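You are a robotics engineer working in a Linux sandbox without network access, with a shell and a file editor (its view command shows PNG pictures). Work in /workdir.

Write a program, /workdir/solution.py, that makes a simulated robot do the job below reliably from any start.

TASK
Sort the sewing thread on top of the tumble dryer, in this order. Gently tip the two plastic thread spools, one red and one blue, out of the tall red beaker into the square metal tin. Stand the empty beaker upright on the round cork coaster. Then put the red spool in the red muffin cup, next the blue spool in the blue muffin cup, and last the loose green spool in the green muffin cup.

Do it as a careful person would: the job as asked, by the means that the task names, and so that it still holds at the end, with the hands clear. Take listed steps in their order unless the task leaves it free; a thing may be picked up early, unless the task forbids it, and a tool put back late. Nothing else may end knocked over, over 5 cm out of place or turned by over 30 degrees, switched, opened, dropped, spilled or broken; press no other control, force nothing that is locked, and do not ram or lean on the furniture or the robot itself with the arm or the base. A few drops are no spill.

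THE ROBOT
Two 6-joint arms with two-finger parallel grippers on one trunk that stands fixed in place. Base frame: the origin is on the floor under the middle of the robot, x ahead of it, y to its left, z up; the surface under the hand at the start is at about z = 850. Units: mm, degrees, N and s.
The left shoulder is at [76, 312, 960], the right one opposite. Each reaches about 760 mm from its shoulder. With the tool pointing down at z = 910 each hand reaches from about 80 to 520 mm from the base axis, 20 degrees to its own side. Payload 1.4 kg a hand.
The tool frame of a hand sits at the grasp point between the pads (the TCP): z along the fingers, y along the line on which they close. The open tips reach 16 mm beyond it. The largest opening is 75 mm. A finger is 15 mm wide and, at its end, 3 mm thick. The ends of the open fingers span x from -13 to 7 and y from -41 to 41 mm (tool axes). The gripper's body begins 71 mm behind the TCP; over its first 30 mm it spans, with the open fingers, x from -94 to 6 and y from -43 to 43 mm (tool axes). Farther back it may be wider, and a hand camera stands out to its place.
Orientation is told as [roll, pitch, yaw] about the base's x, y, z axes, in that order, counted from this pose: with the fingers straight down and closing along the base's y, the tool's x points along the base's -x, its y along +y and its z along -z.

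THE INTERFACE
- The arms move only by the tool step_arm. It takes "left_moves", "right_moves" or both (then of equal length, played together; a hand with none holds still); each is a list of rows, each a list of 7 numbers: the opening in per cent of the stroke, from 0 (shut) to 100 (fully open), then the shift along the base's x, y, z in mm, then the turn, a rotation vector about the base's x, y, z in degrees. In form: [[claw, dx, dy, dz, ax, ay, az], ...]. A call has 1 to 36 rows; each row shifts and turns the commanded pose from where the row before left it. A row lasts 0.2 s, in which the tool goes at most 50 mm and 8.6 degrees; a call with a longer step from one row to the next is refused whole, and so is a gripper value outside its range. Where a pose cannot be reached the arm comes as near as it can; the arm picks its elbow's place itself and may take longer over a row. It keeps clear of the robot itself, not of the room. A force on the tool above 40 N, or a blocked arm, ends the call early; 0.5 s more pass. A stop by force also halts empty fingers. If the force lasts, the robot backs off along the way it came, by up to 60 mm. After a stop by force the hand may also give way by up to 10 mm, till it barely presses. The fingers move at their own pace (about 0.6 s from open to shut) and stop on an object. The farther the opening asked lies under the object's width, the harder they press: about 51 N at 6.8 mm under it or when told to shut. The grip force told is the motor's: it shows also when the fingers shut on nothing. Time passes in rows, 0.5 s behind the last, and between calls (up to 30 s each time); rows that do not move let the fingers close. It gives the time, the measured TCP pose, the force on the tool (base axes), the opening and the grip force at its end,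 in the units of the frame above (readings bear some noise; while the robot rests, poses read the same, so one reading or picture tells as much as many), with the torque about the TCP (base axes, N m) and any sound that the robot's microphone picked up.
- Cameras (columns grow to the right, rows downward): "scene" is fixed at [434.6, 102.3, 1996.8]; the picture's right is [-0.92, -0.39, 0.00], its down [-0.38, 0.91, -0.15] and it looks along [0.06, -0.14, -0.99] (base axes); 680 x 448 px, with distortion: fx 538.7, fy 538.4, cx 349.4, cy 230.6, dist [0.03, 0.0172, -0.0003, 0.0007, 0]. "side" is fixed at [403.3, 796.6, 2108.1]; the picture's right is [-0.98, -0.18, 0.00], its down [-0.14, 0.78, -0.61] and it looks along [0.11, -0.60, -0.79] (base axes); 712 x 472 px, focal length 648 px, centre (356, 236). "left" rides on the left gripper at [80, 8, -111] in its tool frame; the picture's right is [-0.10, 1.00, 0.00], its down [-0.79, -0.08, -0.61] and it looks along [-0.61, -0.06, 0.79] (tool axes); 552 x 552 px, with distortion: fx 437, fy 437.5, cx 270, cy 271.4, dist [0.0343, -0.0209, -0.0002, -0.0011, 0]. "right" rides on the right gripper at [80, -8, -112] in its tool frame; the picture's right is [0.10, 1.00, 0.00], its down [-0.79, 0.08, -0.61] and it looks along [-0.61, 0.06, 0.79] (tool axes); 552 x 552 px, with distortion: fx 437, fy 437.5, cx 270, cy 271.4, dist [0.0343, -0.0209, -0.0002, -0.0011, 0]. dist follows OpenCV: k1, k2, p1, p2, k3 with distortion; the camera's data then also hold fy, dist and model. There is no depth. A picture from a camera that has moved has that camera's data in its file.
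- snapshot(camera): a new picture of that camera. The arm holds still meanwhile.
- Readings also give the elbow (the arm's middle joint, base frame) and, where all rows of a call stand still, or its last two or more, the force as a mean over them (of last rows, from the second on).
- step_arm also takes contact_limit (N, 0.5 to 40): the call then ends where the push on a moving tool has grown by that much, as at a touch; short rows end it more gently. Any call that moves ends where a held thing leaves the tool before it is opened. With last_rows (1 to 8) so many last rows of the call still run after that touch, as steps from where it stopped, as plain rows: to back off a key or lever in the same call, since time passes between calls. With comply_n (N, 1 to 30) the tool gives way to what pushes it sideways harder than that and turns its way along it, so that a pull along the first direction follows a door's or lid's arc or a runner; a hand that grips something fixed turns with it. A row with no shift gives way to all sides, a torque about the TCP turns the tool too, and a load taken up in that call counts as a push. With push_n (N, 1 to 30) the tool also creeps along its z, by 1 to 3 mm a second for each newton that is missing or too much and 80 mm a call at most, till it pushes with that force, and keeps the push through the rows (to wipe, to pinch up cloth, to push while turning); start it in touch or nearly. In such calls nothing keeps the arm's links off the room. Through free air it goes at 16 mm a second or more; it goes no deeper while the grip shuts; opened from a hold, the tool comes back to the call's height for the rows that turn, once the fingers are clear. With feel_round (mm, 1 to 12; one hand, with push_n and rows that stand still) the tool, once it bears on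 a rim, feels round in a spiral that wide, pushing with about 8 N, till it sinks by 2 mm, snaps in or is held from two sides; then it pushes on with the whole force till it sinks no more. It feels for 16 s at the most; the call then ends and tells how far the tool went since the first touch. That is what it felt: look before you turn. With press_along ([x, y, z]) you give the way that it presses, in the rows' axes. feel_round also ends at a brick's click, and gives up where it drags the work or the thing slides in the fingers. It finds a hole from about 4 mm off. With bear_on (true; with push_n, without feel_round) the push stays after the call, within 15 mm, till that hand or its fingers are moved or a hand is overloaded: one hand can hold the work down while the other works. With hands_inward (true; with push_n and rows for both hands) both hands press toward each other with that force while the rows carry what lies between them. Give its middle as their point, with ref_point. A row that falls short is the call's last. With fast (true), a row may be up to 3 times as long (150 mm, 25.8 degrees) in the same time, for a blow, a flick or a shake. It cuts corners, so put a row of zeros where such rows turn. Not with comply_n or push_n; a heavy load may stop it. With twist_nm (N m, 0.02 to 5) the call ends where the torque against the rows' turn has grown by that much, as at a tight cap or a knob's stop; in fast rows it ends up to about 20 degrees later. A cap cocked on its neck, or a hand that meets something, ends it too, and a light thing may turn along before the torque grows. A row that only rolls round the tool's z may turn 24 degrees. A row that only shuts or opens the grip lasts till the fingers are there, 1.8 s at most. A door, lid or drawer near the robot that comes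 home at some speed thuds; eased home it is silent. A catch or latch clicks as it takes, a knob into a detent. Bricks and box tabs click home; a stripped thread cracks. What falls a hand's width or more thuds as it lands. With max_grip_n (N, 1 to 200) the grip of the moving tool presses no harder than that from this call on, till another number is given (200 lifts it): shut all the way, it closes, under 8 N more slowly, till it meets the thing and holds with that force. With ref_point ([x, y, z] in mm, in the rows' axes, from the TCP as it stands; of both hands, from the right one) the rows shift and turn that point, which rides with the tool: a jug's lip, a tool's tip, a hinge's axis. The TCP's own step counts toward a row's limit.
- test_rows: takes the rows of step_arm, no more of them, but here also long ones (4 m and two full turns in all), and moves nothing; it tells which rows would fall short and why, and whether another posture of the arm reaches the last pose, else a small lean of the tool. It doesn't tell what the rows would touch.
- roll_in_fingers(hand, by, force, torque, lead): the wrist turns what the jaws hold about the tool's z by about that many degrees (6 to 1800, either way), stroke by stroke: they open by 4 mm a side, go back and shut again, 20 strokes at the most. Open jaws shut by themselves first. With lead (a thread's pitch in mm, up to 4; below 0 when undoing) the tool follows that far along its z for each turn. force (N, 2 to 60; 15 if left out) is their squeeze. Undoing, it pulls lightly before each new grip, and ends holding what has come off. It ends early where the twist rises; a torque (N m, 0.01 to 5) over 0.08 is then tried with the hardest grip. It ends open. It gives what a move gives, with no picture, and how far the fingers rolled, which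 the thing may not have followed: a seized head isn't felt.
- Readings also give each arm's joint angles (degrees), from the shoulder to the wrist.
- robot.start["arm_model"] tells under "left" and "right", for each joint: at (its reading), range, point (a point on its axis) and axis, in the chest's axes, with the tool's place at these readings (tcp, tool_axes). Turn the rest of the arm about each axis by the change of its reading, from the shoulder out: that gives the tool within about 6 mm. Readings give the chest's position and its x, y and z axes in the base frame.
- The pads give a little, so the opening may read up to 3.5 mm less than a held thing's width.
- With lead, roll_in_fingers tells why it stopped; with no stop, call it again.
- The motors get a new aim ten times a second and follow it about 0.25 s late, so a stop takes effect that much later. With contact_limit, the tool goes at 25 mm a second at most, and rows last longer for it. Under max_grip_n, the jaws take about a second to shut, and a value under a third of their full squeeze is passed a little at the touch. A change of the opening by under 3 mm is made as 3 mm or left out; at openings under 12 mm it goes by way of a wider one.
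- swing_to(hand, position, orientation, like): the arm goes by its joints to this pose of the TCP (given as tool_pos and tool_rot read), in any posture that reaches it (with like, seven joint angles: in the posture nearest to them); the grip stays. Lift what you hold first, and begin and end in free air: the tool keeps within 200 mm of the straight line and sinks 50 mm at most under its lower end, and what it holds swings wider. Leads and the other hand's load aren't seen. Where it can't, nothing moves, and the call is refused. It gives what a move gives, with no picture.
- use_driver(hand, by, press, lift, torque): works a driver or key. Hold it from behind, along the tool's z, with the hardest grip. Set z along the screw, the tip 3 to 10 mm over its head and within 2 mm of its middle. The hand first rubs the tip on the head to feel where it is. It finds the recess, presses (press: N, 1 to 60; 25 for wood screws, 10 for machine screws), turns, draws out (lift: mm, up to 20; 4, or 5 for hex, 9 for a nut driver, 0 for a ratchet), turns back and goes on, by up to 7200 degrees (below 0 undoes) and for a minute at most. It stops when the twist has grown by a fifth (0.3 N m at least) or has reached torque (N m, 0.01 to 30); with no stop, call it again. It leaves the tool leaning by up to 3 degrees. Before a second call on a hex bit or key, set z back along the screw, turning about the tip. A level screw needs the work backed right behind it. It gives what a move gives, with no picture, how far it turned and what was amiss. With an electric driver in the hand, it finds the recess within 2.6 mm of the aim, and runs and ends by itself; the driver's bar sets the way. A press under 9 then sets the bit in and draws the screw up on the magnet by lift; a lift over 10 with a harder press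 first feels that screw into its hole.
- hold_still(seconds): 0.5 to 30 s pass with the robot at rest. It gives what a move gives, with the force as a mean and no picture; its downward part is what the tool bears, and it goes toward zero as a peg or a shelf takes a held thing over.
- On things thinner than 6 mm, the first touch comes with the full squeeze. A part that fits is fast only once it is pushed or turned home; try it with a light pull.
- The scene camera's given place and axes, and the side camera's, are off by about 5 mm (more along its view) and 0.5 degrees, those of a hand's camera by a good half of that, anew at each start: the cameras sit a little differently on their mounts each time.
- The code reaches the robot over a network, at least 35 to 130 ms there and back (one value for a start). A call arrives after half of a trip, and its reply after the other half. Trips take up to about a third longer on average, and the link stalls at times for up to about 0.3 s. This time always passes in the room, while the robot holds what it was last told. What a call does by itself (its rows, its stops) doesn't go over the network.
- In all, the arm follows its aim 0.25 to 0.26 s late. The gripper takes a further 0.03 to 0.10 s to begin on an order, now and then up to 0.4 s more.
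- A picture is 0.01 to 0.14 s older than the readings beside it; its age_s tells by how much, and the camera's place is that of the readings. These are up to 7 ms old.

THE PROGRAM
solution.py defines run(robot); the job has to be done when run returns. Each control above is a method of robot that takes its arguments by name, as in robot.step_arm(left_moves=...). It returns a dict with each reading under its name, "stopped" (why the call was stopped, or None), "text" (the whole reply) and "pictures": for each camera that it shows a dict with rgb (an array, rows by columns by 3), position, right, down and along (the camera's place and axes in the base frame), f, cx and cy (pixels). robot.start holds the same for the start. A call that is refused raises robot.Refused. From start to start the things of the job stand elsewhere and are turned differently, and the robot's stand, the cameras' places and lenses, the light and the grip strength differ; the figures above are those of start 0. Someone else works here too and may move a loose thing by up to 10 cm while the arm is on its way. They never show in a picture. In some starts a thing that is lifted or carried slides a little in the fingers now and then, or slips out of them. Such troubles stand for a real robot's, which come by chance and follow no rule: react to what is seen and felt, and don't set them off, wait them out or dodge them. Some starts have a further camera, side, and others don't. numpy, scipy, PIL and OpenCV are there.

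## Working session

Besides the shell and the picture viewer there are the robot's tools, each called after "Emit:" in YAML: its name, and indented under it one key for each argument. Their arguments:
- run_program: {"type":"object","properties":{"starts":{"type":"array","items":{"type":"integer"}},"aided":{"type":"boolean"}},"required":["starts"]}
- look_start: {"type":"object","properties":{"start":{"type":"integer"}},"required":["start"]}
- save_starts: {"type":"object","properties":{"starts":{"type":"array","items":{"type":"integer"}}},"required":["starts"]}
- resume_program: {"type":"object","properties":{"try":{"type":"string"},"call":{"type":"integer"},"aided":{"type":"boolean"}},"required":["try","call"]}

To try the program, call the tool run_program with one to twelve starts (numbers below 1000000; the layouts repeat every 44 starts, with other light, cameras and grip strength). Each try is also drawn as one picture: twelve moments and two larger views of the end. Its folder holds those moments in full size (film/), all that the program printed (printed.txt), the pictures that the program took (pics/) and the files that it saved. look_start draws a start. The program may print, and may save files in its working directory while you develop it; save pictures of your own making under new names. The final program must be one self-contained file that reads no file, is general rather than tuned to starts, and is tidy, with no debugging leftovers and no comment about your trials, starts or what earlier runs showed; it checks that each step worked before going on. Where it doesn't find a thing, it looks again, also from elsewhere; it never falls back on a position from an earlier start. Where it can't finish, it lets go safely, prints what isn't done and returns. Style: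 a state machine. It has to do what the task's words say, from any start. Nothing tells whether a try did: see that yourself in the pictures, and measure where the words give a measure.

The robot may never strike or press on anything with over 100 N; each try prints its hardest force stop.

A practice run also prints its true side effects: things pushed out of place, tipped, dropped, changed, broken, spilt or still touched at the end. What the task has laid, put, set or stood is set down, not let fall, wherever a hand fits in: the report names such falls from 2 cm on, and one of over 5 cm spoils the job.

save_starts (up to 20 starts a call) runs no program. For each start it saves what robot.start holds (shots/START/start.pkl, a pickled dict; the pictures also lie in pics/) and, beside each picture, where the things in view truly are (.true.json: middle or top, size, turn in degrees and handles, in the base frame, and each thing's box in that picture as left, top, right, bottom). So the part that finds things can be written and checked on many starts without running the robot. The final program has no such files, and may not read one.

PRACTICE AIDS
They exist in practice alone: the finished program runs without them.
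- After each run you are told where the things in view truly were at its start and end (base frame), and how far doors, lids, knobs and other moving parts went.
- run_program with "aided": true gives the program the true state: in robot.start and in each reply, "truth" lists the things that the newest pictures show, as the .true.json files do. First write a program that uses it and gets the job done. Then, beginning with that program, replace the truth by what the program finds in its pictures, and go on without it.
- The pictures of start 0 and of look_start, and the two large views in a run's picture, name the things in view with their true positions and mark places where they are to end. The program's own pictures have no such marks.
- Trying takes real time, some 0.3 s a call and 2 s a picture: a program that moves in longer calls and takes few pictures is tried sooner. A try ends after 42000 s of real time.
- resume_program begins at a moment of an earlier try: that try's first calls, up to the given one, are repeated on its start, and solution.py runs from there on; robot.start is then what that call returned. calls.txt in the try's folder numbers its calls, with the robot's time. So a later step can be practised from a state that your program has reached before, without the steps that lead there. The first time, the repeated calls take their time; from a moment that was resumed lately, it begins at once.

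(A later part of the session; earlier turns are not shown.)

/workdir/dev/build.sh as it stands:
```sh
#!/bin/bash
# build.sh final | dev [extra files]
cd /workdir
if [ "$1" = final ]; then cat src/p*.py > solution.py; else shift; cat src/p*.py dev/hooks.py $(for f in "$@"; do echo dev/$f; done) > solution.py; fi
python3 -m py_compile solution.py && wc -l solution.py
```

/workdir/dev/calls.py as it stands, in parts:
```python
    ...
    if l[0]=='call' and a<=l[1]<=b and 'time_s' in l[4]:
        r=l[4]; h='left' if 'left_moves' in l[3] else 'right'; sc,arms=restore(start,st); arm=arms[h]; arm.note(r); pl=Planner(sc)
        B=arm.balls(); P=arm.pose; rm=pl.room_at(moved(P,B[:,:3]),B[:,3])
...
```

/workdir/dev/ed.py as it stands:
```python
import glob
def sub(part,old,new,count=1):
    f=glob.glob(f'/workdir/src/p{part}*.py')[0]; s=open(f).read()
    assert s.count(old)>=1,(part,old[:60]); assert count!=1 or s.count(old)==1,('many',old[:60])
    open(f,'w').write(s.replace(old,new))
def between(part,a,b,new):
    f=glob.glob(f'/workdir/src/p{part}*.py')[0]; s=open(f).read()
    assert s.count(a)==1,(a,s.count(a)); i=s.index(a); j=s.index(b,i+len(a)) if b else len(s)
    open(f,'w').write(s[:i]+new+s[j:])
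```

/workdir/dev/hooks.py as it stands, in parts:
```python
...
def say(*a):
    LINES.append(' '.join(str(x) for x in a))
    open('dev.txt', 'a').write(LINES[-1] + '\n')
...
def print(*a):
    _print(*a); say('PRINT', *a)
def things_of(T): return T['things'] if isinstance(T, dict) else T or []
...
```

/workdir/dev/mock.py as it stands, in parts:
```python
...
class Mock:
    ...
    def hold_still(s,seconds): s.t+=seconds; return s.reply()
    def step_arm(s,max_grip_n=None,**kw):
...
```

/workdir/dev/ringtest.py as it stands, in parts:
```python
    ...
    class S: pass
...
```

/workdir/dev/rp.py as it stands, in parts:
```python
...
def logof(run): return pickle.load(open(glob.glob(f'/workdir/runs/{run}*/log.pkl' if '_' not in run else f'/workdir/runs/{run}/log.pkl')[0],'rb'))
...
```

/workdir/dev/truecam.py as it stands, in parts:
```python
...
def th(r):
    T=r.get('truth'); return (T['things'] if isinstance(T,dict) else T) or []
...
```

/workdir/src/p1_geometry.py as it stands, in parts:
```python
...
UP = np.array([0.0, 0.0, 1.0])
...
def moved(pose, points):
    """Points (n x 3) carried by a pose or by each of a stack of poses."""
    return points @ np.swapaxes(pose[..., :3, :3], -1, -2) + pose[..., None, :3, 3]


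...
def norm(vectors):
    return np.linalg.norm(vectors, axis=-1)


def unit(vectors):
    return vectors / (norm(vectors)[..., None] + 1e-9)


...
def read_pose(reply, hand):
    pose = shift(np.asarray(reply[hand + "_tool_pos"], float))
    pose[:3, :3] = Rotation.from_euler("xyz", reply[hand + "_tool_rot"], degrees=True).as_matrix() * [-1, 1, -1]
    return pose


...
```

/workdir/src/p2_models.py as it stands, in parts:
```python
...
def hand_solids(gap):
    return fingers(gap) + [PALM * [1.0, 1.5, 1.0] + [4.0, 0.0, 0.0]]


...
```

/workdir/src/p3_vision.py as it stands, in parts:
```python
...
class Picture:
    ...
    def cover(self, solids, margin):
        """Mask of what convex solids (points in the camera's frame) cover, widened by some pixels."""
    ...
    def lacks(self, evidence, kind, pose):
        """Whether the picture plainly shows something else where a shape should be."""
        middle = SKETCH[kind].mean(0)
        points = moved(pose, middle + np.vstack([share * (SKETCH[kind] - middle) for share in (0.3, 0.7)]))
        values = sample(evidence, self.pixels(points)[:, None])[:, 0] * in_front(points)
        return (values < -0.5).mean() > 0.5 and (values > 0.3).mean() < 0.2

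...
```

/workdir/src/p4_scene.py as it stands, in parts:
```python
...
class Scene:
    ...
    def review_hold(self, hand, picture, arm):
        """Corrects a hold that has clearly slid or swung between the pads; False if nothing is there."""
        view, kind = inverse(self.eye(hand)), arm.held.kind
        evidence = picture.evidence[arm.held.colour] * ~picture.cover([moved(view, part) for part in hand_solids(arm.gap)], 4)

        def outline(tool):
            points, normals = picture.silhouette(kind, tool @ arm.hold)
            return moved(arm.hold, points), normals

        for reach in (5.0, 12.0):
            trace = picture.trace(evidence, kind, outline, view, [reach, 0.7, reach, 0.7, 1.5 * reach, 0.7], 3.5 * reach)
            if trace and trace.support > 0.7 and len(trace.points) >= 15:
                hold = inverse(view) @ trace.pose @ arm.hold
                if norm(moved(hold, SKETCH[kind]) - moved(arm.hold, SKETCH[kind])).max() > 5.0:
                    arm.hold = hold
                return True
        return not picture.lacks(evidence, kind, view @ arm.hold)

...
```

View /workdir/dev/z.png

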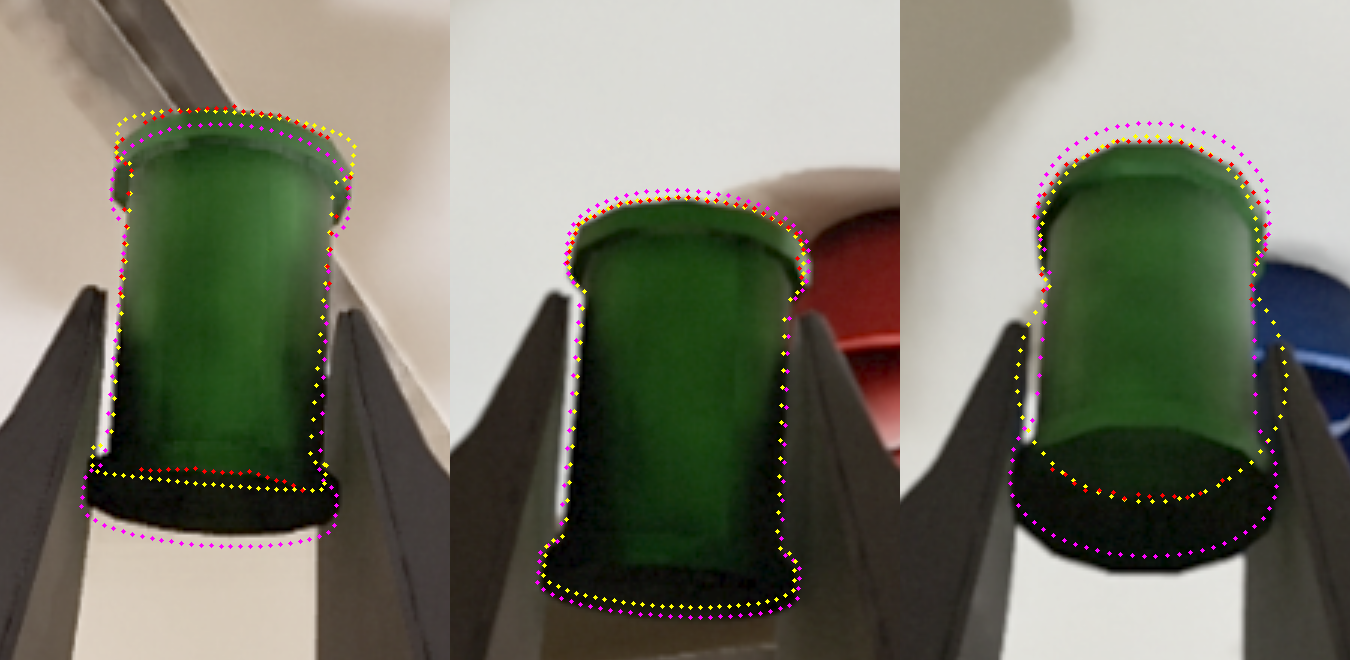

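```bash
cd /workdir/dev && grep -n '"dark"' -B6 -A6 ../src/p3_vision.py | head -60; grep -n "def lacks" -A12 ../src/p3_vision.py; python3 - <<'E'
from ed import *
sub(4,'''        evidence = picture.evidence[arm.held.colour] * ~picture.cover([moved(view, part) for part in hand_solids(arm.gap)], 4)
''','''        free = ~picture.cover([moved(view, part) for part in hand_solids(arm.gap)], 4)
        coloured = picture.evidence[arm.held.colour] * free
        evidence = np.maximum(coloured, picture.evidence["dark"] * free) if kind == "spool" else coloured
''')
sub(4,"return not picture.lacks(evidence, kind, view @ arm.hold)","return not picture.lacks(coloured, kind, view @ arm.hold)")
E
./build.sh dev; python3 holds.py 013_start{44,46,48,55,58,67,82,83} 010_start{1,5,6,13,16,20,24,34} | grep -v "beake "
```

```text
51-            "blue": ramp(np.minimum(-leafy - warm, -2.5 * leafy), 0.025, 0.125),
52-            "green": ramp(np.minimum(-warm, leafy), 0.04, 0.14),
53-            "cork": ramp(np.minimum(warm, leafy), 0.085, 0.125) * ramp(total, 50, 100),
54-        }
55-        self.evidence = {name: it - (1 - it) * ramp(total, -1, 50) ** 2 for name, it in colours.items()}
56-        dark = np.clip(np.log2(0.5 * np.percentile(total, 88) / (total + 1)), -1, 1.5).astype(np.float32)
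57:        self.evidence["dark"] = dark * (np.maximum.reduce(list(colours.values())) < 0.6)
58-
59-    def pixels(self, points):
60-        """Pixel positions of points given in the camera's frame."""
61-        depth = np.maximum(points[..., 2], 1.0)
62-        x, y = points[..., 0] / depth, points[..., 1] / depth
63-        k1, k2, p1, p2, k3 = self.distortion
99:    def lacks(self, evidence, kind, pose):
100-        """Whether the picture plainly shows something else where a shape should be."""
101-        middle = SKETCH[kind].mean(0)
102-        points = moved(pose, middle + np.vstack([share * (SKETCH[kind] - middle) for share in (0.3, 0.7)]))
103-        values = sample(evidence, self.pixels(points)[:, None])[:, 0] * in_front(points)
104-        return (values < -0.5).mean() > 0.5 and (values > 0.3).mean() < 0.2
105-
106-    def edges(self, evidence, kind, pixels, normals, reach):
107-        """Along each outward normal, the spot where the evidence ends, and whether there is one."""
108-        offsets = np.arange(-round(reach) - 5, round(reach) + 6.0)
109-        values = sample(evidence, pixels[:, None] + normals[:, None] * offsets[:, None])
110-        windows = np.lib.stride_tricks.sliding_window_view(values, 4, 1)
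111-        inner, outer, shown = windows[:, :-7].mean(-1), windows[:, 7:].mean(-1), (windows != 0).all(-1)
2001 solution.py
start46 96 red s True before [-3.8 -5.4  2.1] after [ 1.5 -6.7 -9.4] turn -8
start46 151 green True before [-0.1 -3.3  0.9] after [ 1.7 -3.2 -2.5] turn -7
start82 157 green True before [-3.8 -0.2  3.5] after [-1.3 -1.   0.6] turn 6
start82 159 green True before [-14.4 -14.9  10.3] after [-12.  -15.6   7.6] turn 6
start1 161 green True before [ 0.2 -1.3  0.5] after [  5.5  -2.1 -14.8] turn -12
start5 100 blue  True before [-6.2  1.6  6. ] after [ 2.2  1.1 -3.7] turn 12
start5 130 green True before [ 3.8  2.6 -2.9] after [ 11.6   1.2 -22.9] turn -7
start20 89 red s True before [-2.6  8.7  6.1] after [-2.6  8.7  6.1] turn 0
start20 179 blue  True before [-7.2  3.9  5.5] after [-7.2  3.9  5.5] turn 0
start34 187 green True before [ 8.2 -3.3 -0.5] after [ 8.2 -3.3 -0.5] turn 0
beaker 68 [[4.1 8.4]
 [4.2 9.1]]
spool 76 [[4.1 6.8]
 [4.2 7.4]]
```

```bash
cd /workdir/dev && python3 - <<'E'
from ed import *
sub(4,'''        coloured = picture.evidence[arm.held.colour] * free
        evidence = np.maximum(coloured, picture.evidence["dark"] * free) if kind == "spool" else coloured
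''','''        evidence = picture.evidence[arm.held.colour] * free * (picture.evidence["dark"] < 1.0)
''')
sub(4,"return not picture.lacks(coloured, kind, view @ arm.hold)","return not picture.lacks(evidence, kind, view @ arm.hold)")
E
./build.sh dev; python3 holds.py 013_start{44,46,48,55,58,67,82,83} 010_start{1,5,6,13,16,20,24,34} | grep -v "beake "
```

```text
2000 solution.py
start82 157 green True before [-3.8 -0.2  3.5] after [-1.3 -0.9  0.8] turn 6
start82 159 green True before [-14.4 -14.9  10.3] after [-11.8 -15.6   7. ] turn 6
start5 72 red s True before [ 3.1 -3.1  1.2] after [-2.9 -2.6  2.7] turn -2
start5 75 red s True before [ 4.8 -2.5  3.9] after [ 1.9 -1.8 -2.2] turn -4
start5 100 blue  True before [-6.2  1.6  6. ] after [ 2.3  1.1 -3.8] turn 12
start20 89 red s True before [-2.6  8.7  6.1] after [-2.6  8.7  6.1] turn 0
start20 179 blue  True before [-7.2  3.9  5.5] after [-7.2  3.9  5.5] turn 0
start34 187 green True before [ 8.2 -3.3 -0.5] after [ 8.2 -3.3 -0.5] turn 0
beaker 68 [[4.1 8.4]
 [4.2 9.3]]
spool 76 [[4.1 6.8]
 [4.1 6.5]]
```

```bash
cd /workdir/runs && cat > ../dev/states.sh <<'E'
#!/bin/bash
for d in "$@"; do echo -n "$d: "; grep -E "^==|^PRINT" /workdir/runs/$d/dev.txt | sed -E 's/^== ([a-z_]+) #([0-9]+).*/\1/; s/PRINT Setback: (.{0,40}).*/[\1]/; s/PRINT //; s/take_beaker/B/; s/check_pour/k/; s/^pour/P/; s/stand_beaker/S/; s/take_spool/t/; s/free_spool/F/; s/put_spool/p/; s/check_spool/c/; s/draw_tin/D/; s/return_tin/R/; s/finish/./; s/recover/!/' | tr -d '\n'; echo; done
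E
chmod +x ../dev/states.sh; ../dev/states.sh 013_start{44,46,48,55,58,67,82,83}; awk '/== take_spool/,/== put_spool/' 013_start55/dev.txt | cut -c1-160 | head -36
```

```text
013_start44: DBPkPkPkStpctFtpBSctpcR.Done.
013_start46: BPkS[the beaker is not in the middle of the c]!BStFtpctFtpctpc.Done.
013_start48: BPkStFtpctFtpctpc.Done.
013_start55: DBPkStFt[something is in the way of the grip on t]!tpctFtpctpcR.Done.
013_start58: BPkStpctpctpc.Done.
013_start67: DBPkS[the beaker is not in the middle of the c]!BStpctpctpcR.Done.
013_start82: BPkStpctFtpctp[the right arm stopped: stopped in row 2 ]!p[the right arm stopped: stopped in row 9 ]!pc.Done.
013_start83: BPkPkPkStFtFtpctpctpc.Done.
== take_spool #56 t=98.3
  #58 right: rc bc gc tin rs+4[535 -46 126] bs jump [-1.4 -2.   0.7] 
== free_spool #58 t=101.7
  #60 right: bc gc tin rs bs jump [-0.4  1.1 -1.9] 
  #65 in(5) [515.5 -48.4 886.2] head -9 pitch 54 lean 0 gap 0.0 room 0.0 merit 13.9 miss [ 1.  -0.7  1.9]
      true spool [551 -34 868] yaw -143.0 tilt 90
      true spool [548 -36 868] yaw -143.0 tilt 90
== take_spool #67 t=120.4
  #69 right: tin rs+6[555 -36 122] bs jump [-2.4  1.1  0.5] 
  #71 right: tin rs bs jump [-2.1 -1.1 -2. ] 
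  #73 right: tin rs bs  
  #80 in(7) [550.2 -38.4 878.8] head 54 pitch 69 lean -20 gap 36 room 4.0 merit 3.5 miss [ 3.5  2.1 19.9]
PRINT Setback: something is in the way of the grip on the red spool
== recover #80 t=141.2
      true tin [555  26 875] yaw -161.0 tilt 0
      true spool [555 -32 868] yaw -141.0 tilt 90
      true spool [508 -54 868] yaw -144.0 tilt 90
  #88 scene: bea rc bc gc coa tin rs bs gs  
  #89 side: bea rc bc gc coa tin rs bs gs  
  #90 left: bea rc coa tin  
  #91 right: bea rc bc gc tin rs+4[556 -32 129] gs  
== take_spool #91 t=153.3
  #93 right: tin rs bs+3[501 -59 120] jump [-1.7 -1.5  0.7] 
  #95 right: tin+3[556  27  19] rs bs jump [-1.  -1.5 -1. ] 
  #100 in(5) [554.1 -32.7 878.8] head 57 pitch 69 lean -20 gap 36 room 4.0 merit 3.3 miss [-1.4  0.9 -0.5]
  #101 close gap 23.4 force 13.6
      true spool [541 -39 913] yaw -141.0 tilt 90
  #103 right: tin bs  
== put_spool #103 t=174.1
== take_spool #115 t=189.8
  #117 right: tin bs jump [ 1.8 -1.3  0.8] 
== free_spool #117 t=193.4
  #119 right: bea bs jump [-0.4 -0.9  1.8] 
  #126 in(6) [466.9 -67.  885.4] head 104 pitch 54 lean 0 gap 38 room 0.0 merit 10.8 miss [-1.7  1.6  3.2]
      true spool [528 -46 868] yaw 25.0 tilt 90
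== take_spool #128 t=215.3
```

```bash
cd /workdir/runs && grep -E "^==|in\(|PRINT|hold|true beaker|close" 013_start44/dev.txt | awk '/take_beaker/,/take_spool/' | cut -c1-150 | head -60
```

```text
== take_beaker #29 t=43.9
  #40 in(5) [683.1 177.5 910. ] head 34 pitch 24 lean 0 gap 75 room 7.9 merit -7.1 miss [ 1.2 -0.7 -0.5]
  #41 close gap 67.0 force 21.4
      true beaker [685 176 935] yaw -6.0 tilt 1
  #43 left:  hold [-2.5 -0.1  5.1  0.   0.5 -0. ]
== pour #43 t=64.2
      true beaker [563  23 980] yaw -28.0 tilt 41
      true beaker [598  33 941] yaw 8.0 tilt 96
      true beaker [623   7 923] yaw 63.0 tilt 120
      true beaker [629  -1 924] yaw 69.0 tilt 124
      true beaker [620  -6 962] yaw 70.0 tilt 124
== check_pour #50 t=87.3
      true beaker [ 287  299 1051] yaw -64.0 tilt 22
== pour #58 t=100.4
      true beaker [544  59 957] yaw -6.0 tilt 41
      true beaker [548  61 954] yaw 21.0 tilt 96
      true beaker [570  39 948] yaw 57.0 tilt 127
      true beaker [587  21 952] yaw 71.0 tilt 141
      true beaker [580  13 992] yaw 71.0 tilt 142
== check_pour #68 t=131.8
== pour #76 t=144.8
      true beaker [515  41 971] yaw -6.0 tilt 40
      true beaker [511  54 963] yaw 21.0 tilt 97
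      true beaker [532  31 995] yaw 56.0 tilt 127
      true beaker [558   2 992] yaw 77.0 tilt 148
      true beaker [ 558    1 1036] yaw 77.0 tilt 148
== check_pour #83 t=174.2
== stand_beaker #85 t=181.4
      true beaker [494 153 927] yaw -52.0 tilt 1
  #87 left: coa tin  hold [ 4.4 -0.2  6.5  0.1 -2.6 -0. ]
      true beaker [493 153 935] yaw -52.0 tilt 3
  #93 in(6) [490.9 155.5 920.4] head -14 pitch 27 lean -0 gap None room 12.0 merit 13.7 miss [ 1.4 -0.2 -1.2]
      true beaker [491 155 920] yaw -52.0 tilt 0
      true beaker [486 157 920] yaw -62.0 tilt 0
== take_spool #99 t=201.9
== take_beaker #163 t=300.7
  #173 in(5) [488.3 158.  911. ] head 7 pitch 22 lean 0 gap 75 room 16.7 merit 3.8 miss [-0.7  0.7 -1.7]
  #174 close gap 66.6 force 22.8
      true beaker [486 158 945] yaw -64.0 tilt 2
  #176 left: coa tin  hold [-0.4  0.5  2.4 -0.   1.2  0.1]
== stand_beaker #176 t=321.4
      true beaker [497 152 931] yaw -64.0 tilt 0
      true beaker [497 153 920] yaw -64.0 tilt 1
  #184 in(4) [498.1 152.1 910.3] head 7 pitch 21 lean -0 gap None room 10.7 merit 11.5 miss [ 1.   1.1 -1.4]
== check_spool #190 t=337.4
== take_spool #194 t=340.7
```

```bash
cd /workdir/runs && grep -n "COASTER_RADIUS.*=\|BEAKER_FOOT.*=" ../src/p2*.py | head -3; awk '/== pour/,/== stand_beaker/' 013_start44/dev.txt | grep -v "true beaker"| cut -c1-130 | head -50; echo; awk '/== take_beaker/,/== take_spool/' 013_start83/dev.txt | grep -v "true spool \[.... ... [19]"| cut -c1-130 | head -70
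```

```text
8:BEAKER_HEIGHT, BEAKER_FOOT, BEAKER_MOUTH = 130.0, 30.0, 39.8
11:COASTER_HEIGHT, COASTER_RADIUS = 5.0, 44.7
29:    "beaker": [cone(0.0, BEAKER_HEIGHT, BEAKER_FOOT, BEAKER_MOUTH, rings=6)],
== pour #43 t=64.2
      true spool [547  53 956] yaw -20.0 tilt 41
      true spool [568  42 944] yaw -17.0 tilt 44
  #45 left: tin  
      true spool [598  71 957] yaw 4.0 tilt 97
      true spool [609  71 932] yaw 11.0 tilt 100
      true spool [637  32 954] yaw 47.0 tilt 121
      true spool [643  42 930] yaw 48.0 tilt 125
      true spool [645  19 957] yaw 54.0 tilt 125
      true spool [651  32 934] yaw 54.0 tilt 129
      true spool [638  14 995] yaw 55.0 tilt 125
      true spool [643  27 972] yaw 55.0 tilt 129
== check_pour #50 t=87.3
      true spool [ 268  316 1018] yaw -55.0 tilt 22
      true spool [ 280  293 1012] yaw -56.0 tilt 26
  #52 scene: rc bc coa tin gs  
  #53 side: rc bc gc coa tin gs  
  #54 left: rc bc gc tin  
  #55 right: rc bc gc coa tin gs  
  #57 right: bc tin jump [-1.3 -2.5  1.3] 
== pour #58 t=100.4
      true spool [529  86 929] yaw 1.0 tilt 41
      true spool [555  82 926] yaw 3.0 tilt 42
  #60 left: tin  
      true spool [530  96 967] yaw 19.0 tilt 97
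      true spool [548 101 948] yaw 24.0 tilt 99
      true tin [585 -46 875] yaw -164.0 tilt 0
      true spool [562  64 981] yaw 46.0 tilt 127
      true spool [573  78 961] yaw 50.0 tilt 131
      true spool [587  36 991] yaw 60.0 tilt 141
      true spool [595  55 973] yaw 62.0 tilt 146
      true spool [ 581   28 1031] yaw 60.0 tilt 141
      true spool [ 588   46 1013] yaw 61.0 tilt 146
== check_pour #68 t=131.8
      true spool [ 283  291 1012] yaw -56.0 tilt 26
  #70 scene: rc bc gc coa tin gs  
  #71 side: rc bc gc coa tin gs  
  #72 left: rc bc gc tin  
  #73 right: rc bc gc coa tin gs  
  #75 right: bc tin jump [-0.5 -1.8  0.7] 
== pour #76 t=144.8
      true spool [499  68 943] yaw 0.0 tilt 41
      true spool [526  64 940] yaw 4.0 tilt 42
  #78 left: tin  
      true spool [492  88 976] yaw 18.0 tilt 97
      true spool [512  93 957] yaw 25.0 tilt 100
      true spool [ 525   56 1028] yaw 45.0 tilt 127
      true spool [ 537   69 1007] yaw 49.0 tilt 131
      true spool [ 483 -367  862] yaw -166.0 tilt 83
      true spool [543  21 868] yaw -102.0 tilt 90

== take_beaker #8 t=9.3
  #10 left: coa tin+3[576  10  12] jump [1.9 2.5 1.5] 
  #12 left: bea coa tin jump [ 2.1 -1.6 -3.6] 
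  #14 left: bea jump [-0.9  2.1 -2.7] 
      true beaker [698 231 915] yaw -34.0 tilt 0
      true spool [687 238 875] yaw -26.0 tilt 0
      true spool [710 223 877] yaw -26.0 tilt 4
  #17 in(3) [694.7 232.9 914. ] head 14 pitch 26 lean 0 gap 75 room 14.5 merit -1.2 miss [-0.9  0.3  1.2]
  #18 close gap 69.7 force 22.0
      true beaker [697 233 929] yaw -33.0 tilt 4
      true spool [684 241 890] yaw -24.0 tilt 4
      true spool [707 227 891] yaw -24.0 tilt 8
  #20 left:  hold [ 1.4  3.2 11.4 -1.  -1.8  1.9]
== pour #20 t=27.7
      true beaker [549  70 980] yaw -27.0 tilt 41
      true spool [532 100 956] yaw -19.0 tilt 41
      true spool [553  89 944] yaw -16.0 tilt 44
  #22 left: tin  hold [-0.1 -1.9 -3.9  0.5  3.6 -0.6]
      true beaker [556  68 979] yaw -35.0 tilt 41
      true spool [543 100 955] yaw -26.0 tilt 41
      true spool [563  86 943] yaw -23.0 tilt 44
  #24 left: tin  
      true beaker [593  78 933] yaw 6.0 tilt 96
      true spool [597 117 949] yaw -1.0 tilt 96
      true spool [606 116 923] yaw 8.0 tilt 100
      true beaker [617  49 927] yaw 64.0 tilt 120
      true spool [633  72 958] yaw 47.0 tilt 119
      true spool [639  82 933] yaw 48.0 tilt 124
      true beaker [620  40 927] yaw 69.0 tilt 124
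      true spool [639  58 959] yaw 54.0 tilt 123
      true spool [644  71 936] yaw 54.0 tilt 128
      true beaker [619  40 969] yaw 70.0 tilt 124
      true spool [ 638   57 1001] yaw 56.0 tilt 123
      true spool [643  70 978] yaw 55.0 tilt 128
== check_pour #29 t=54.6
      true beaker [ 286  298 1047] yaw -69.0 tilt 19
      true spool [ 271  316 1012] yaw -60.0 tilt 18
      true spool [ 281  292 1007] yaw -61.0 tilt 22
  #31 scene: rc bc gc coa tin gs  
  #32 side: rc bc gc coa tin gs  
  #33 left: rc bc tin  
  #34 right: rc bc coa tin gs  
  #36 right: coa tin  
== pour #37 t=67.7
      true beaker [517  88 979] yaw -7.0 tilt 40
      true spool [500 114 951] yaw 0.0 tilt 39
      true spool [526 110 947] yaw 3.0 tilt 41
  #39 left: tin  hold [-3.2 -1.   5.4  0.3 -2.9 -0.4]
      true beaker [518 105 960] yaw -6.0 tilt 41
      true spool [504 132 931] yaw 0.0 tilt 41
      true spool [531 129 929] yaw 3.0 tilt 42
  #41 left: tin  
      true beaker [522 112 958] yaw 20.0 tilt 96
      true spool [504 148 971] yaw 18.0 tilt 96
      true spool [522 152 951] yaw 23.0 tilt 99
      true beaker [546  93 956] yaw 62.0 tilt 126
      true spool [540 118 989] yaw 50.0 tilt 127
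      true spool [549 131 968] yaw 54.0 tilt 130
      true beaker [564  74 963] yaw 78.0 tilt 140
      true spool [ 567   89 1001] yaw 67.0 tilt 141
      true spool [572 108 982] yaw 68.0 tilt 145
      true beaker [ 563   73 1005] yaw 79.0 tilt 141
      true spool [ 566   88 1043] yaw 68.0 tilt 142
      true spool [ 571  107 1025] yaw 68.0 tilt 145
== check_pour #47 t=98.1
      true beaker [ 290  295 1050] yaw -66.0 tilt 13
      true spool [ 277  310 1014] yaw -58.0 tilt 13
      true spool [ 289  286 1011] yaw -58.0 tilt 17
  #49 scene: rc bc gc coa tin gs  
  #50 side: rc bc gc coa tin gs  
```

```bash
cd /workdir/runs && awk '/== pour #76/,/== free_spool/' 013_start44/dev.txt | grep -v "true beaker"| cut -c1-150 | sed -n 9,32p; grep -E "gs\+|true spool \[ ?(4[0-9][0-9]|55.) -3" 013_start44/dev.txt | cut -c1-120; echo; awk '/== check_pour #47/,/== free_spool/' 013_start83/dev.txt | cut -c1-130 | sed -n 9,44p
```

```text
      true spool [ 483 -367  862] yaw -166.0 tilt 83
      true spool [543  21 868] yaw -102.0 tilt 90
  #81   heard: thud
      true spool [ 490 -366  862] yaw -172.0 tilt 85
== check_pour #83 t=174.2
  #85 scene: rc bc gc coa tin rs+new[ 492 -363   94] bs+new[546  22 168] gs  
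== stand_beaker #85 t=181.4
  #87 left: coa tin  hold [ 4.4 -0.2  6.5  0.1 -2.6 -0. ]
  #93 in(6) [490.9 155.5 920.4] head -14 pitch 27 lean -0 gap None room 12.0 merit 13.7 miss [ 1.4 -0.2 -1.2]
  #97 left: bea+4[493 155   0] tin  
  #99 left: bea rc coa tin jump [ 2.6 -0.8 -0.1] 
== take_spool #99 t=201.9
  #101 right: rc gc rs+5[ 491 -367   93] gs jump [1.8 3.5 2. ] 
  #103 right: rc rs gs jump [ 1.5 -1.6 -0.5] 
  #109 in(6) [ 493.  -367.7  869.7] head 95 pitch 77 lean 0 gap 46 room 9.0 merit 11.7 miss [-0.6 -0.1 -1.2]
      true spool [ 494 -366  862] yaw -170.0 tilt 85
  #110 close gap 23.2 force 14.8
      true spool [ 492 -365  909] yaw -170.0 tilt 85
  #112 right: gs  
== put_spool #112 t=224.1
      true spool [ 526 -240  914] yaw 133.0 tilt 84
  #114 right: rc bc tin bs gs  
      true spool [ 526 -239  889] yaw 133.0 tilt 85
      true spool [ 528 -239  893] yaw 134.0 tilt 84
  #5 scene: bea rc bc coa tin gs+16[ 558 -333    0]  
      true spool [ 483 -367  862] yaw -166.0 tilt 83
      true spool [ 490 -366  862] yaw -172.0 tilt 85
      true spool [ 494 -366  862] yaw -170.0 tilt 85
      true spool [ 492 -365  909] yaw -170.0 tilt 85

  #54 right: coa tin  
== pour #55 t=111.3
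      true beaker [526 103 975] yaw -7.0 tilt 39
      true spool [514 129 946] yaw 0.0 tilt 40
      true spool [541 125 946] yaw 2.0 tilt 40
  #57 left: tin  
      true beaker [522 115 955] yaw 17.0 tilt 96
      true spool [506 151 968] yaw 16.0 tilt 97
      true spool [524 154 948] yaw 21.0 tilt 99
      true beaker [524 115 961] yaw 17.0 tilt 95
      true spool [507 150 973] yaw 16.0 tilt 97
      true spool [526 154 954] yaw 20.0 tilt 99
      true beaker [545  97 953] yaw 53.0 tilt 121
      true spool [541 125 983] yaw 42.0 tilt 123
      true spool [551 136 961] yaw 45.0 tilt 125
      true beaker [568  74 954] yaw 80.0 tilt 139
      true spool [610  51 868] yaw -109.0 tilt 90
      true spool [536  35 868] yaw -4.0 tilt 90
      true spool [626  97 868] yaw 71.0 tilt 90
      true beaker [561  68 995] yaw 80.0 tilt 138
== check_pour #65 t=143.2
      true beaker [ 294  293 1049] yaw -63.0 tilt 11
  #67 scene: rc bc gc coa tin rs+new[626 101   0]S bs+new[535  34  90] gs  
== stand_beaker #67 t=150.0
      true beaker [555 229 929] yaw -46.0 tilt 1
  #69 left: tin  hold [-2.7 -1.2  7.7  0.5 -3.9 -0.5]
  #70 scene: rc bc gc tin rs+6[625  96 162] bs gs  
  #71 side: rc bc gc tin rs bs gs  
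      true beaker [555 228 934] yaw -46.0 tilt 3
      true beaker [551 228 922] yaw -46.0 tilt 3
      true beaker [554 228 924] yaw -46.0 tilt 2
  #75 in(4) [541.8 231.7 927.3] head -8 pitch 34 lean 1 gap None room 12.0 merit 13.5 miss [-0.1 -1.1 -1. ]
  #79 left: bea+5[553 229   0] tin jump [ 2.  -0.4 -1.2] 
  #81 left: bea rc coa tin bs  
== take_spool #81 t=168.2
  #83 right: bea tin rs+3[629  98 163] bs  
```

View /workdir/runs/013_start44/film.png

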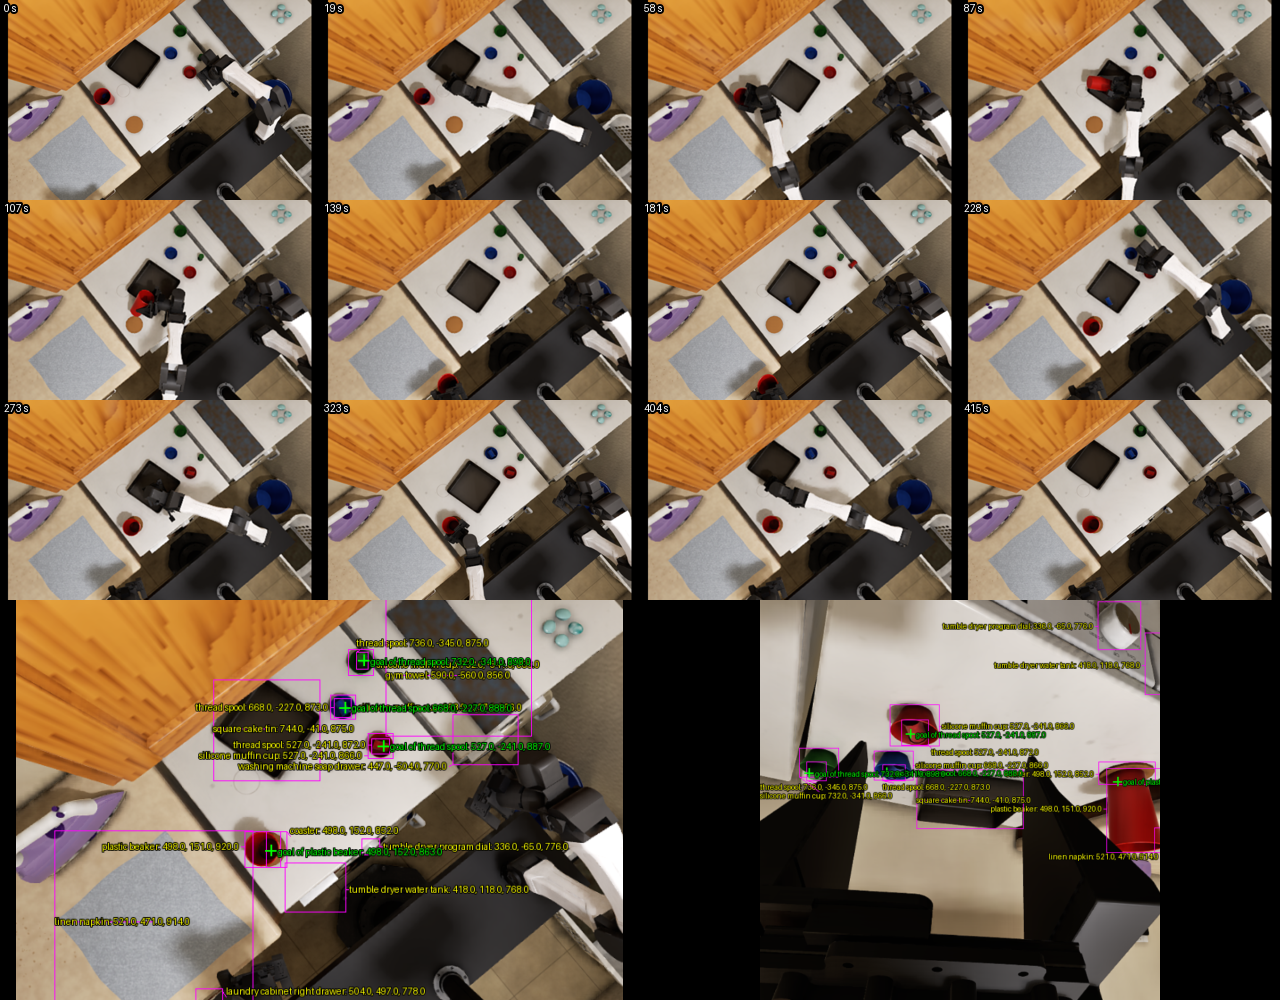

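```bash
cd /workdir/dev && ls ../runs | tr '\n' ' ' | sed 's/_start/:/g'; cat > pours.py <<'E'
from rp import *
from truecam import th
np.set_printoptions(suppress=True,precision=0,linewidth=220)
for f in sorted(glob.glob('/workdir/runs/*/log.pkl')):
    run=f.split('/')[-2]
    if not any(run.startswith(p) for p in sys.argv[1:]): continue
    start,L=logof(run); T0=th(start); b0=[t for t in T0 if 'beaker' in t['name']]
    if not b0: continue
    s0=[np.array(t['centre']) for t in T0 if 'spool' in t['name'] and norm(np.subtract(t['centre'],b0[0]['centre'])[:2])<30]
    out=[]; 
    for l in L:
        if l[0]!='call' or 'left_moves' not in l[3]: continue
        T=th(l[4]); b=[t for t in T if 'beaker' in t['name']]
        if not b or b[0]['tilt']<90: continue
        b=b[0]; c=np.array(b['centre']); S=[np.array(t['centre'])-c for t in T if 'spool' in t['name'] and norm(np.array(t['centre'])-c)<60 and t['centre'][2]>880]
        d=''
        if len(S)==2: v=S[0]-S[1]; d='/%.0f,%.0f/%.0f'%(*sorted(norm(np.array(S))),np.degrees(np.arcsin(abs(v[2])/norm(v))))
        o='%d:%d%s'%(b['tilt'],len(S),d)
        if not out or out[-1].split(':')[0]!=o.split(':')[0]: out.append(o)
    print(run,[int(s[2]) for s in s0],'%.0f'%norm(s0[0]-s0[1]) if len(s0)==2 else '',*out[:5])
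E
python3 pours.py 00 01
```

```text
004:3 005:1 005:20 005:6 006:1 007:14 007:2 007:21 007:26 007:4 008:10 008:12 008:14 008:2 008:21 008:4 008:5 008:7 008:8 008:9 009:2 009:4 010:1 010:11 010:13 010:16 010:20 010:24 010:34 010:38 010:5 010:6 011:6 012:16 012:6 013:44 013:46 013:48 013:55 013:58 013:67 013:82 013:83 014:82 Traceback (most recent call last):
  File "/workdir/dev/pours.py", line 7, in <module>
    start,L=logof(run); T0=th(start); b0=[t for t in T0 if 'beaker' in t['name']]
    ^^^^^^^
ValueError: too many values to unpack (expected 2)
```

```bash
cd /workdir/dev && python3 pours.py 005 006 007 008 009 010 013 2>&1 | cut -c1-140
```

```text
Traceback (most recent call last):
  File "/workdir/dev/pours.py", line 7, in <module>
    start,L=logof(run); T0=th(start); b0=[t for t in T0 if 'beaker' in t['name']]
    ^^^^^^^
ValueError: too many values to unpack (expected 2)
```

```bash
cd /workdir/dev && sed -i "s/    start,L=logof(run); T0=th(start);/    try: start,L=logof(run)\n    except ValueError: continue\n    T0=th(start);/" pours.py && python3 pours.py 006 007 008 009 010 013 2>&1 | cut -c1-140
```

```text
006_start1 [875, 877] 27 95:2/34,41/41 100:0 104:0 108:0 111:0
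007_start14 [875, 878] 27 97:2/36,39/42 98:2/37,39/42 97:2/36,40/40 123:0 125:0
007_start2 [875, 878] 27 95:2/39,42/78 96:2/39,42/78 121:2/39,41/59 123:2/39,41/55 124:0
007_start21 [875, 877] 27 96:2/39,41/48 97:2/40,41/48 123:0 125:0
007_start26 [875, 878] 26 96:2/39,41/8 124:0 125:0
007_start4 [875, 877] 28 95:0 123:0
008_start10 [875, 878] 27 96:2/36,42/68 97:2/36,41/68 101:0 105:0 109:0
008_start12 []  95:0 96:0 100:0 103:0 107:0
008_start14 [875, 878] 27 96:2/36,40/32 100:2/36,40/34 104:2/36,40/38 108:2/37,39/39 112:2/25,27/39
008_start2 [875, 878] 27 95:2/39,42/81 96:2/39,41/79 99:2/40,43/82 103:2/39,42/82 107:2/39,42/80
008_start21 [875, 877] 27 96:2/36,40/48 100:2/37,41/53 104:2/37,40/54 108:2/37,40/57 111:2/37,41/59
008_start4 [875, 877] 28 95:2/36,42/67 96:2/36,41/66 99:2/35,41/61 103:2/34,42/53 107:0
008_start5 [875, 877] 27 95:2/36,42/30 96:2/36,42/28 100:2/36,41/27 103:2/36,42/20 107:2/35,42/16
008_start7 [875, 878] 27 96:2/40,41/4 99:2/28,30/2 103:2/28,30/4 107:2/28,31/9 111:2/29,30/11
008_start8 [875, 877] 27 96:2/37,40/27 97:2/37,41/25 100:2/36,40/30 103:2/36,40/32 107:2/36,39/33
008_start9 [875, 878] 27 95:2/39,41/73 96:2/39,42/72 100:2/40,42/73 104:2/39,42/75 108:2/39,41/74
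009_start2 [875, 878] 27
009_start4 [875, 877] 28
010_start1 [875, 877] 27 96:2/34,40/38 120:0 125:0
010_start11 [875, 878] 26 95:2/40,41/51 97:2/41,41/49 96:2/40,41/49 119:2/40,41/26 124:0
010_start13 [875, 878] 26 95:2/37,40/18 97:2/36,40/23 96:2/37,40/21 119:0 124:0
010_start16 [875, 877] 27 96:2/35,41/23 97:2/36,41/21 120:2/36,41/4 126:0
010_start20 [875, 877] 27 96:2/40,42/78 97:2/41,42/79 118:0 125:0
010_start24 [875, 878] 27 96:2/41,41/72 119:0 124:0 125:0
010_start34 [878]  96:0 98:0 97:0 119:0 125:0
010_start38 [875]  96:1 122:0 124:0 125:0
010_start5 [875, 877] 27 96:2/33,41/20 97:2/33,41/20 121:0 124:0
010_start6 [875, 878] 26 96:2/36,40/13 121:0 125:0
013_start44 [875, 877] 27 96:2/41,41/66 120:2/41,42/64 124:2/41,42/58 96:2/40,41/45 127:2/41,42/48
013_start46 [875, 878] 27 96:0 119:0 125:0
013_start48 [875, 877] 28 96:2/40,41/65 97:2/40,41/62 121:0 124:0 125:0
013_start55 [875, 878] 26 95:2/39,40/45 96:2/39,41/45 120:0 125:0
013_start58 [875, 878] 27 95:2/38,40/44 96:2/37,40/43 119:0 124:0
013_start67 [875, 877] 27 96:0 120:0 124:0
013_start82 [875]  96:1 97:1 120:0 124:0
013_start83 [875, 877] 28 96:2/41,42/71 120:2/40,42/65 124:2/40,41/59 96:2/41,42/47 97:2/40,42/49
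```

```bash
cd /workdir/dev && sed -n 44,51p ../runs/013_start44/calls.txt; sed -n 25,30p ../runs/013_start83/calls.txt; cat > shake.py <<'E'


def run(robot):
    def state(r):
        T = things_of(r.get("truth")); b = next(t for t in T if "beaker" in t["name"]); c = np.array(b["centre"])
        S = [np.array(t["centre"]) for t in T if "spool" in t["name"] and t["centre"][1] > -200]
        return b, c, S
    b, c, S = state(robot.start); axis = unit(c - np.mean(S, 0))
    def tell(tag, r):
        b, c, S = state(r); inside = [s for s in S if s[2] > 885]
        say(tag, "t", r["time_s"], "stop", (r["stopped"] or "")[:40], "tilt", b["tilt"], c, "F", r["left_ft_force"], [round(norm(s - c), 1) if s[2] > 885 else s for s in S], "pair", S[0] - S[1] if len(inside) == 2 else "")
        return len(inside) < 2
    say(axis)
    def rows(steps, **kw):
        return robot.step_arm(left_moves=[[0.0, *map(float, s), *[0.0] * (6 - len(s))] for s in steps], **kw)
    if tell("wait", robot.hold_still(seconds=6)): return
    z = read_pose(robot.start, "left")[:3, 2]
    for a in (8, 16, 24, 32, 44):
        if tell("axial %d" % a, rows([-a * axis, a * axis] * 5)): return
E
cd .. && dev/build.sh dev shake.py
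```

```text
44 68.4 s step_arm
45 68.5 s snapshot
46 73.1 s step_arm
47 80.8 s step_arm
48 83.2 s step_arm
49 84.7 s hold_still
50 87.3 s step_arm
51 94.3 s step_arm
25 40.4 s step_arm
26 48.2 s step_arm
27 50.5 s step_arm
28 52.1 s hold_still
29 54.6 s step_arm
30 61.2 s step_arm
2019 solution.py
```

Emit:
resume_program:
  try: "013_start44"
  call: 48
  aided: true

```text
start 44: the program ran to its end; ended at 103 s after 6 calls; force stops 0; side effects: plastic beaker tipped; square cake tin was pushed out of place; plastic beaker is still touched; picture: runs/015_start44/film.png
truly, at the start (base frame, mm): plastic beaker middle [683.0, 176.0, 915.0], turned 0.0 degrees; square cake tin middle [748.0, -46.0, 875.0], turned -164.0 degrees; coaster middle [498.0, 152.0, 852.0], turned 145.0 degrees; thread spool middle [670.0, 176.0, 875.0], turned 8.0 degrees; silicone muffin cup middle [529.0, -240.0, 866.0], turned 0.0 degrees; thread spool middle [697.0, 176.0, 877.0], turned 7.0 degrees; silicone muffin cup middle [669.0, -227.0, 866.0], turned 155.0 degrees; thread spool middle [557.0, -337.0, 870.0], turned 27.0 degrees; silicone muffin cup middle [732.0, -341.0, 866.0], turned 17.0 degrees; tumble dryer start button middle [344.0, -325.0, 760.0], slid to -0.0 (shut 0.0, open 2.0); tumble dryer power button middle [344.0, -220.0, 760.0], slid to -0.0 (shut 0.0, open 2.0); washing machine soap drawer middle [447.0, -504.0, 770.0], slid to 0.0 (shut 0.0, open 200.0); tumble dryer program dial middle [336.0, -65.0, 776.0], turned to -0.0 degrees (shut 0.0, open 315.0); linen napkin middle [521.0, 471.0, 914.0], its own corners [[363.0, 294.0, 916.0], [686.0, 315.0, 915.0], [672.0, 637.0, 917.0], [349.0, 617.0, 915.0]], 100% lying open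; gym towel middle [590.0, -560.0, 856.0], its own corners [[802.0, -637.0, 853.0], [802.0, -630.0, 859.0], [381.0, -630.0, 859.0], [381.0, -634.0, 853.0]], 52% lying open; laundry cabinet right drawer middle [504.0, 497.0, 778.0], slid to 0.0 (shut 0.0, open 370.0)
truly, at the end (base frame, mm): plastic beaker middle [628.0, -3.0, 924.0], turned 69.0 degrees; square cake tin middle [587.0, -48.0, 875.0], turned -163.0 degrees; coaster middle [498.0, 152.0, 852.0], turned 145.0 degrees; silicone muffin cup middle [529.0, -240.0, 866.0], turned 0.0 degrees; silicone muffin cup middle [669.0, -227.0, 866.0], turned 155.0 degrees; thread spool middle [557.0, -337.0, 870.0], turned 27.0 degrees; silicone muffin cup middle [732.0, -341.0, 866.0], turned 17.0 degrees; tumble dryer water tank middle [418.0, 118.0, 768.0], slid to 0.0 (shut 0.0, open 200.0); tumble dryer program dial middle [336.0, -65.0, 776.0], turned to -0.0 degrees (shut 0.0, open 315.0); washing machine soap drawer middle [447.0, -504.0, 770.0], slid to 0.0 (shut 0.0, open 200.0); gym towel middle [590.0, -560.0, 856.0], its own corners [[802.0, -637.0, 853.0], [802.0, -630.0, 859.0], [381.0, -630.0, 859.0], [381.0, -634.0, 853.0]], 52% lying open
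truly, parts that move: tumble dryer start button slides from 0 (shut) to 2 (open) mm: -0 at the start, -0 to -0 on the way, -0 at the end; tumble dryer power button slides from 0 (shut) to 2 (open) mm: -0 at the start, -0 to -0 on the way, -0 at the end; washing machine soap drawer slides from 0 (shut) to 200 (open) mm: 0 at the start, 0 to 0 on the way, 0 at the end; tumble dryer program dial turns from 0 (shut) to 315 (open) degrees: -0 at the start, -0 to -0 on the way, -0 at the end; laundry cabinet right drawer slides from 0 (shut) to 370 (open) mm: 0 at the start, 0 to 0 on the way, 0 at the end; tumble dryer water tank slides from 0 (shut) to 200 (open) mm: 0 at the start, 0 to 0 on the way, 0 at the end; iron heat dial turns from 0 (shut) to 270 (open) degrees: 0 at the start, 0 to 0 on the way, 0 at the end
```

```bash
cd /workdir/runs && cat $(ls -d 015*)/dev.txt | cut -c1-200
```

```text
[-0.5 -0.7 -0.6]
wait t 89.7 stop  tilt 124 [628.  -1. 924.] F [-3.6, 3.1, 0.3] [np.float64(41.4), np.float64(41.2)] pair [ -6. -13.  23.]
axial 8 t 92.3 stop  tilt 125 [629.  -2. 924.] F [-8.0, 9.7, 0.4] [np.float64(42.2), np.float64(40.9)] pair [ -5. -13.  23.]
axial 16 t 94.8 stop  tilt 125 [628.  -2. 925.] F [-2.8, 3.4, 0.4] [np.float64(40.9), np.float64(40.4)] pair [ -6. -13.  23.]
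axial 24 t 97.4 stop  tilt 124 [628.  -2. 925.] F [-11.0, 12.6, 0.9] [np.float64(41.4), np.float64(40.7)] pair [ -5. -13.  23.]
axial 32 t 99.9 stop  tilt 124 [628.  -1. 928.] F [-7.6, 9.1, 0.0] [np.float64(42.1), np.float64(40.7)] pair [ -5. -13.  23.]
axial 44 t 102.5 stop  tilt 124 [629.  -2. 924.] F [-5.3, 7.2, -0.3] [np.float64(41.7), np.float64(40.1)] pair [ -5. -13.  23.]
```

```bash
cd /workdir/dev && cat > pours.py <<'E'
from rp import *
from truecam import th
np.set_printoptions(suppress=True,precision=0,linewidth=220)
rows=[]
for f in sorted(glob.glob('/workdir/runs/*/log.pkl')):
    run=f.split('/')[-2]
    if not any(run.startswith(p) for p in sys.argv[1:]): continue
    try: start,L=logof(run)
    except ValueError: continue
    T0=th(start); b0=[t for t in T0 if 'beaker' in t['name']]
    if not b0: continue
    ang=None; still=0; gone=None; first=None
    for l in L:
        if l[0]!='call' or 'left_moves' not in l[3]: continue
        T=th(l[4]); b=[t for t in T if 'beaker' in t['name']]
        if not b or b[0]['tilt']<30: 
            if still>100: break
            continue
        b=b[0]; c=np.array(b['centre']); S=[np.array(t['centre'])-c for t in T if 'spool' in t['name'] and norm(np.array(t['centre'])-c)<60 and t['centre'][2]>880]
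        if len(S)==2 and min(norm(np.array(S)))>33:
            ax=unit(-S[0]-S[1]); up=unit(UP-ax*ax[2]); v=S[0]-S[1]; a=np.degrees(np.arccos(abs(unit(v-ax*(v@ax))@up)))*1.; a=a if v@up>0 else 180-a
            if first is None: first=a
            ang=a; still=b['tilt']
        elif b['tilt']>90 and gone is None: gone=b['tilt']; break
    if ang is not None: rows.append((ang,run,first,still,gone))
for r in sorted(rows): print('%3.0f %s first %3.0f still %s gone %s'%r)
E
python3 pours.py 006 007 008 009 010 013 2>&1 | cut -c1-140
```

```text
  9 013_start44 first  43 still 124 gone None
  9 008_start9 first  33 still 124 gone None
 11 013_start83 first  41 still 124 gone None
 18 010_start24 first   7 still 96 gone 119
 23 007_start2 first  25 still 123 gone 124
 24 008_start2 first  25 still 124 gone None
 25 013_start48 first   2 still 97 gone 121
 30 008_start21 first  65 still 111 gone 115
 33 007_start4 first  33 still 38 gone 95
 42 007_start21 first  66 still 97 gone 123
 45 013_start55 first  18 still 96 gone 120
 46 013_start58 first  71 still 96 gone 119
 49 007_start14 first  71 still 97 gone 123
 51 008_start14 first  76 still 108 gone 112
 52 008_start8 first  84 still 111 gone 114
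 62 010_start11 first  14 still 119 gone 124
 82 007_start26 first  63 still 96 gone 124
 91 010_start16 first 151 still 120 gone 126
 92 008_start7 first 107 still 96 gone 99
103 008_start5 first 158 still 113 gone 116
103 010_start6 first  90 still 96 gone 121
110 010_start5 first 162 still 97 gone 121
110 010_start13 first  95 still 96 gone 119
114 013_start46 first 114 still 40 gone 96
129 010_start1 first 139 still 96 gone 120
132 006_start1 first 129 still 95 gone 100
140 013_start67 first 140 still 41 gone 96
156 008_start4 first 174 still 103 gone 107
168 008_start10 first 157 still 97 gone 101
176 010_start20 first 153 still 97 gone 118
```

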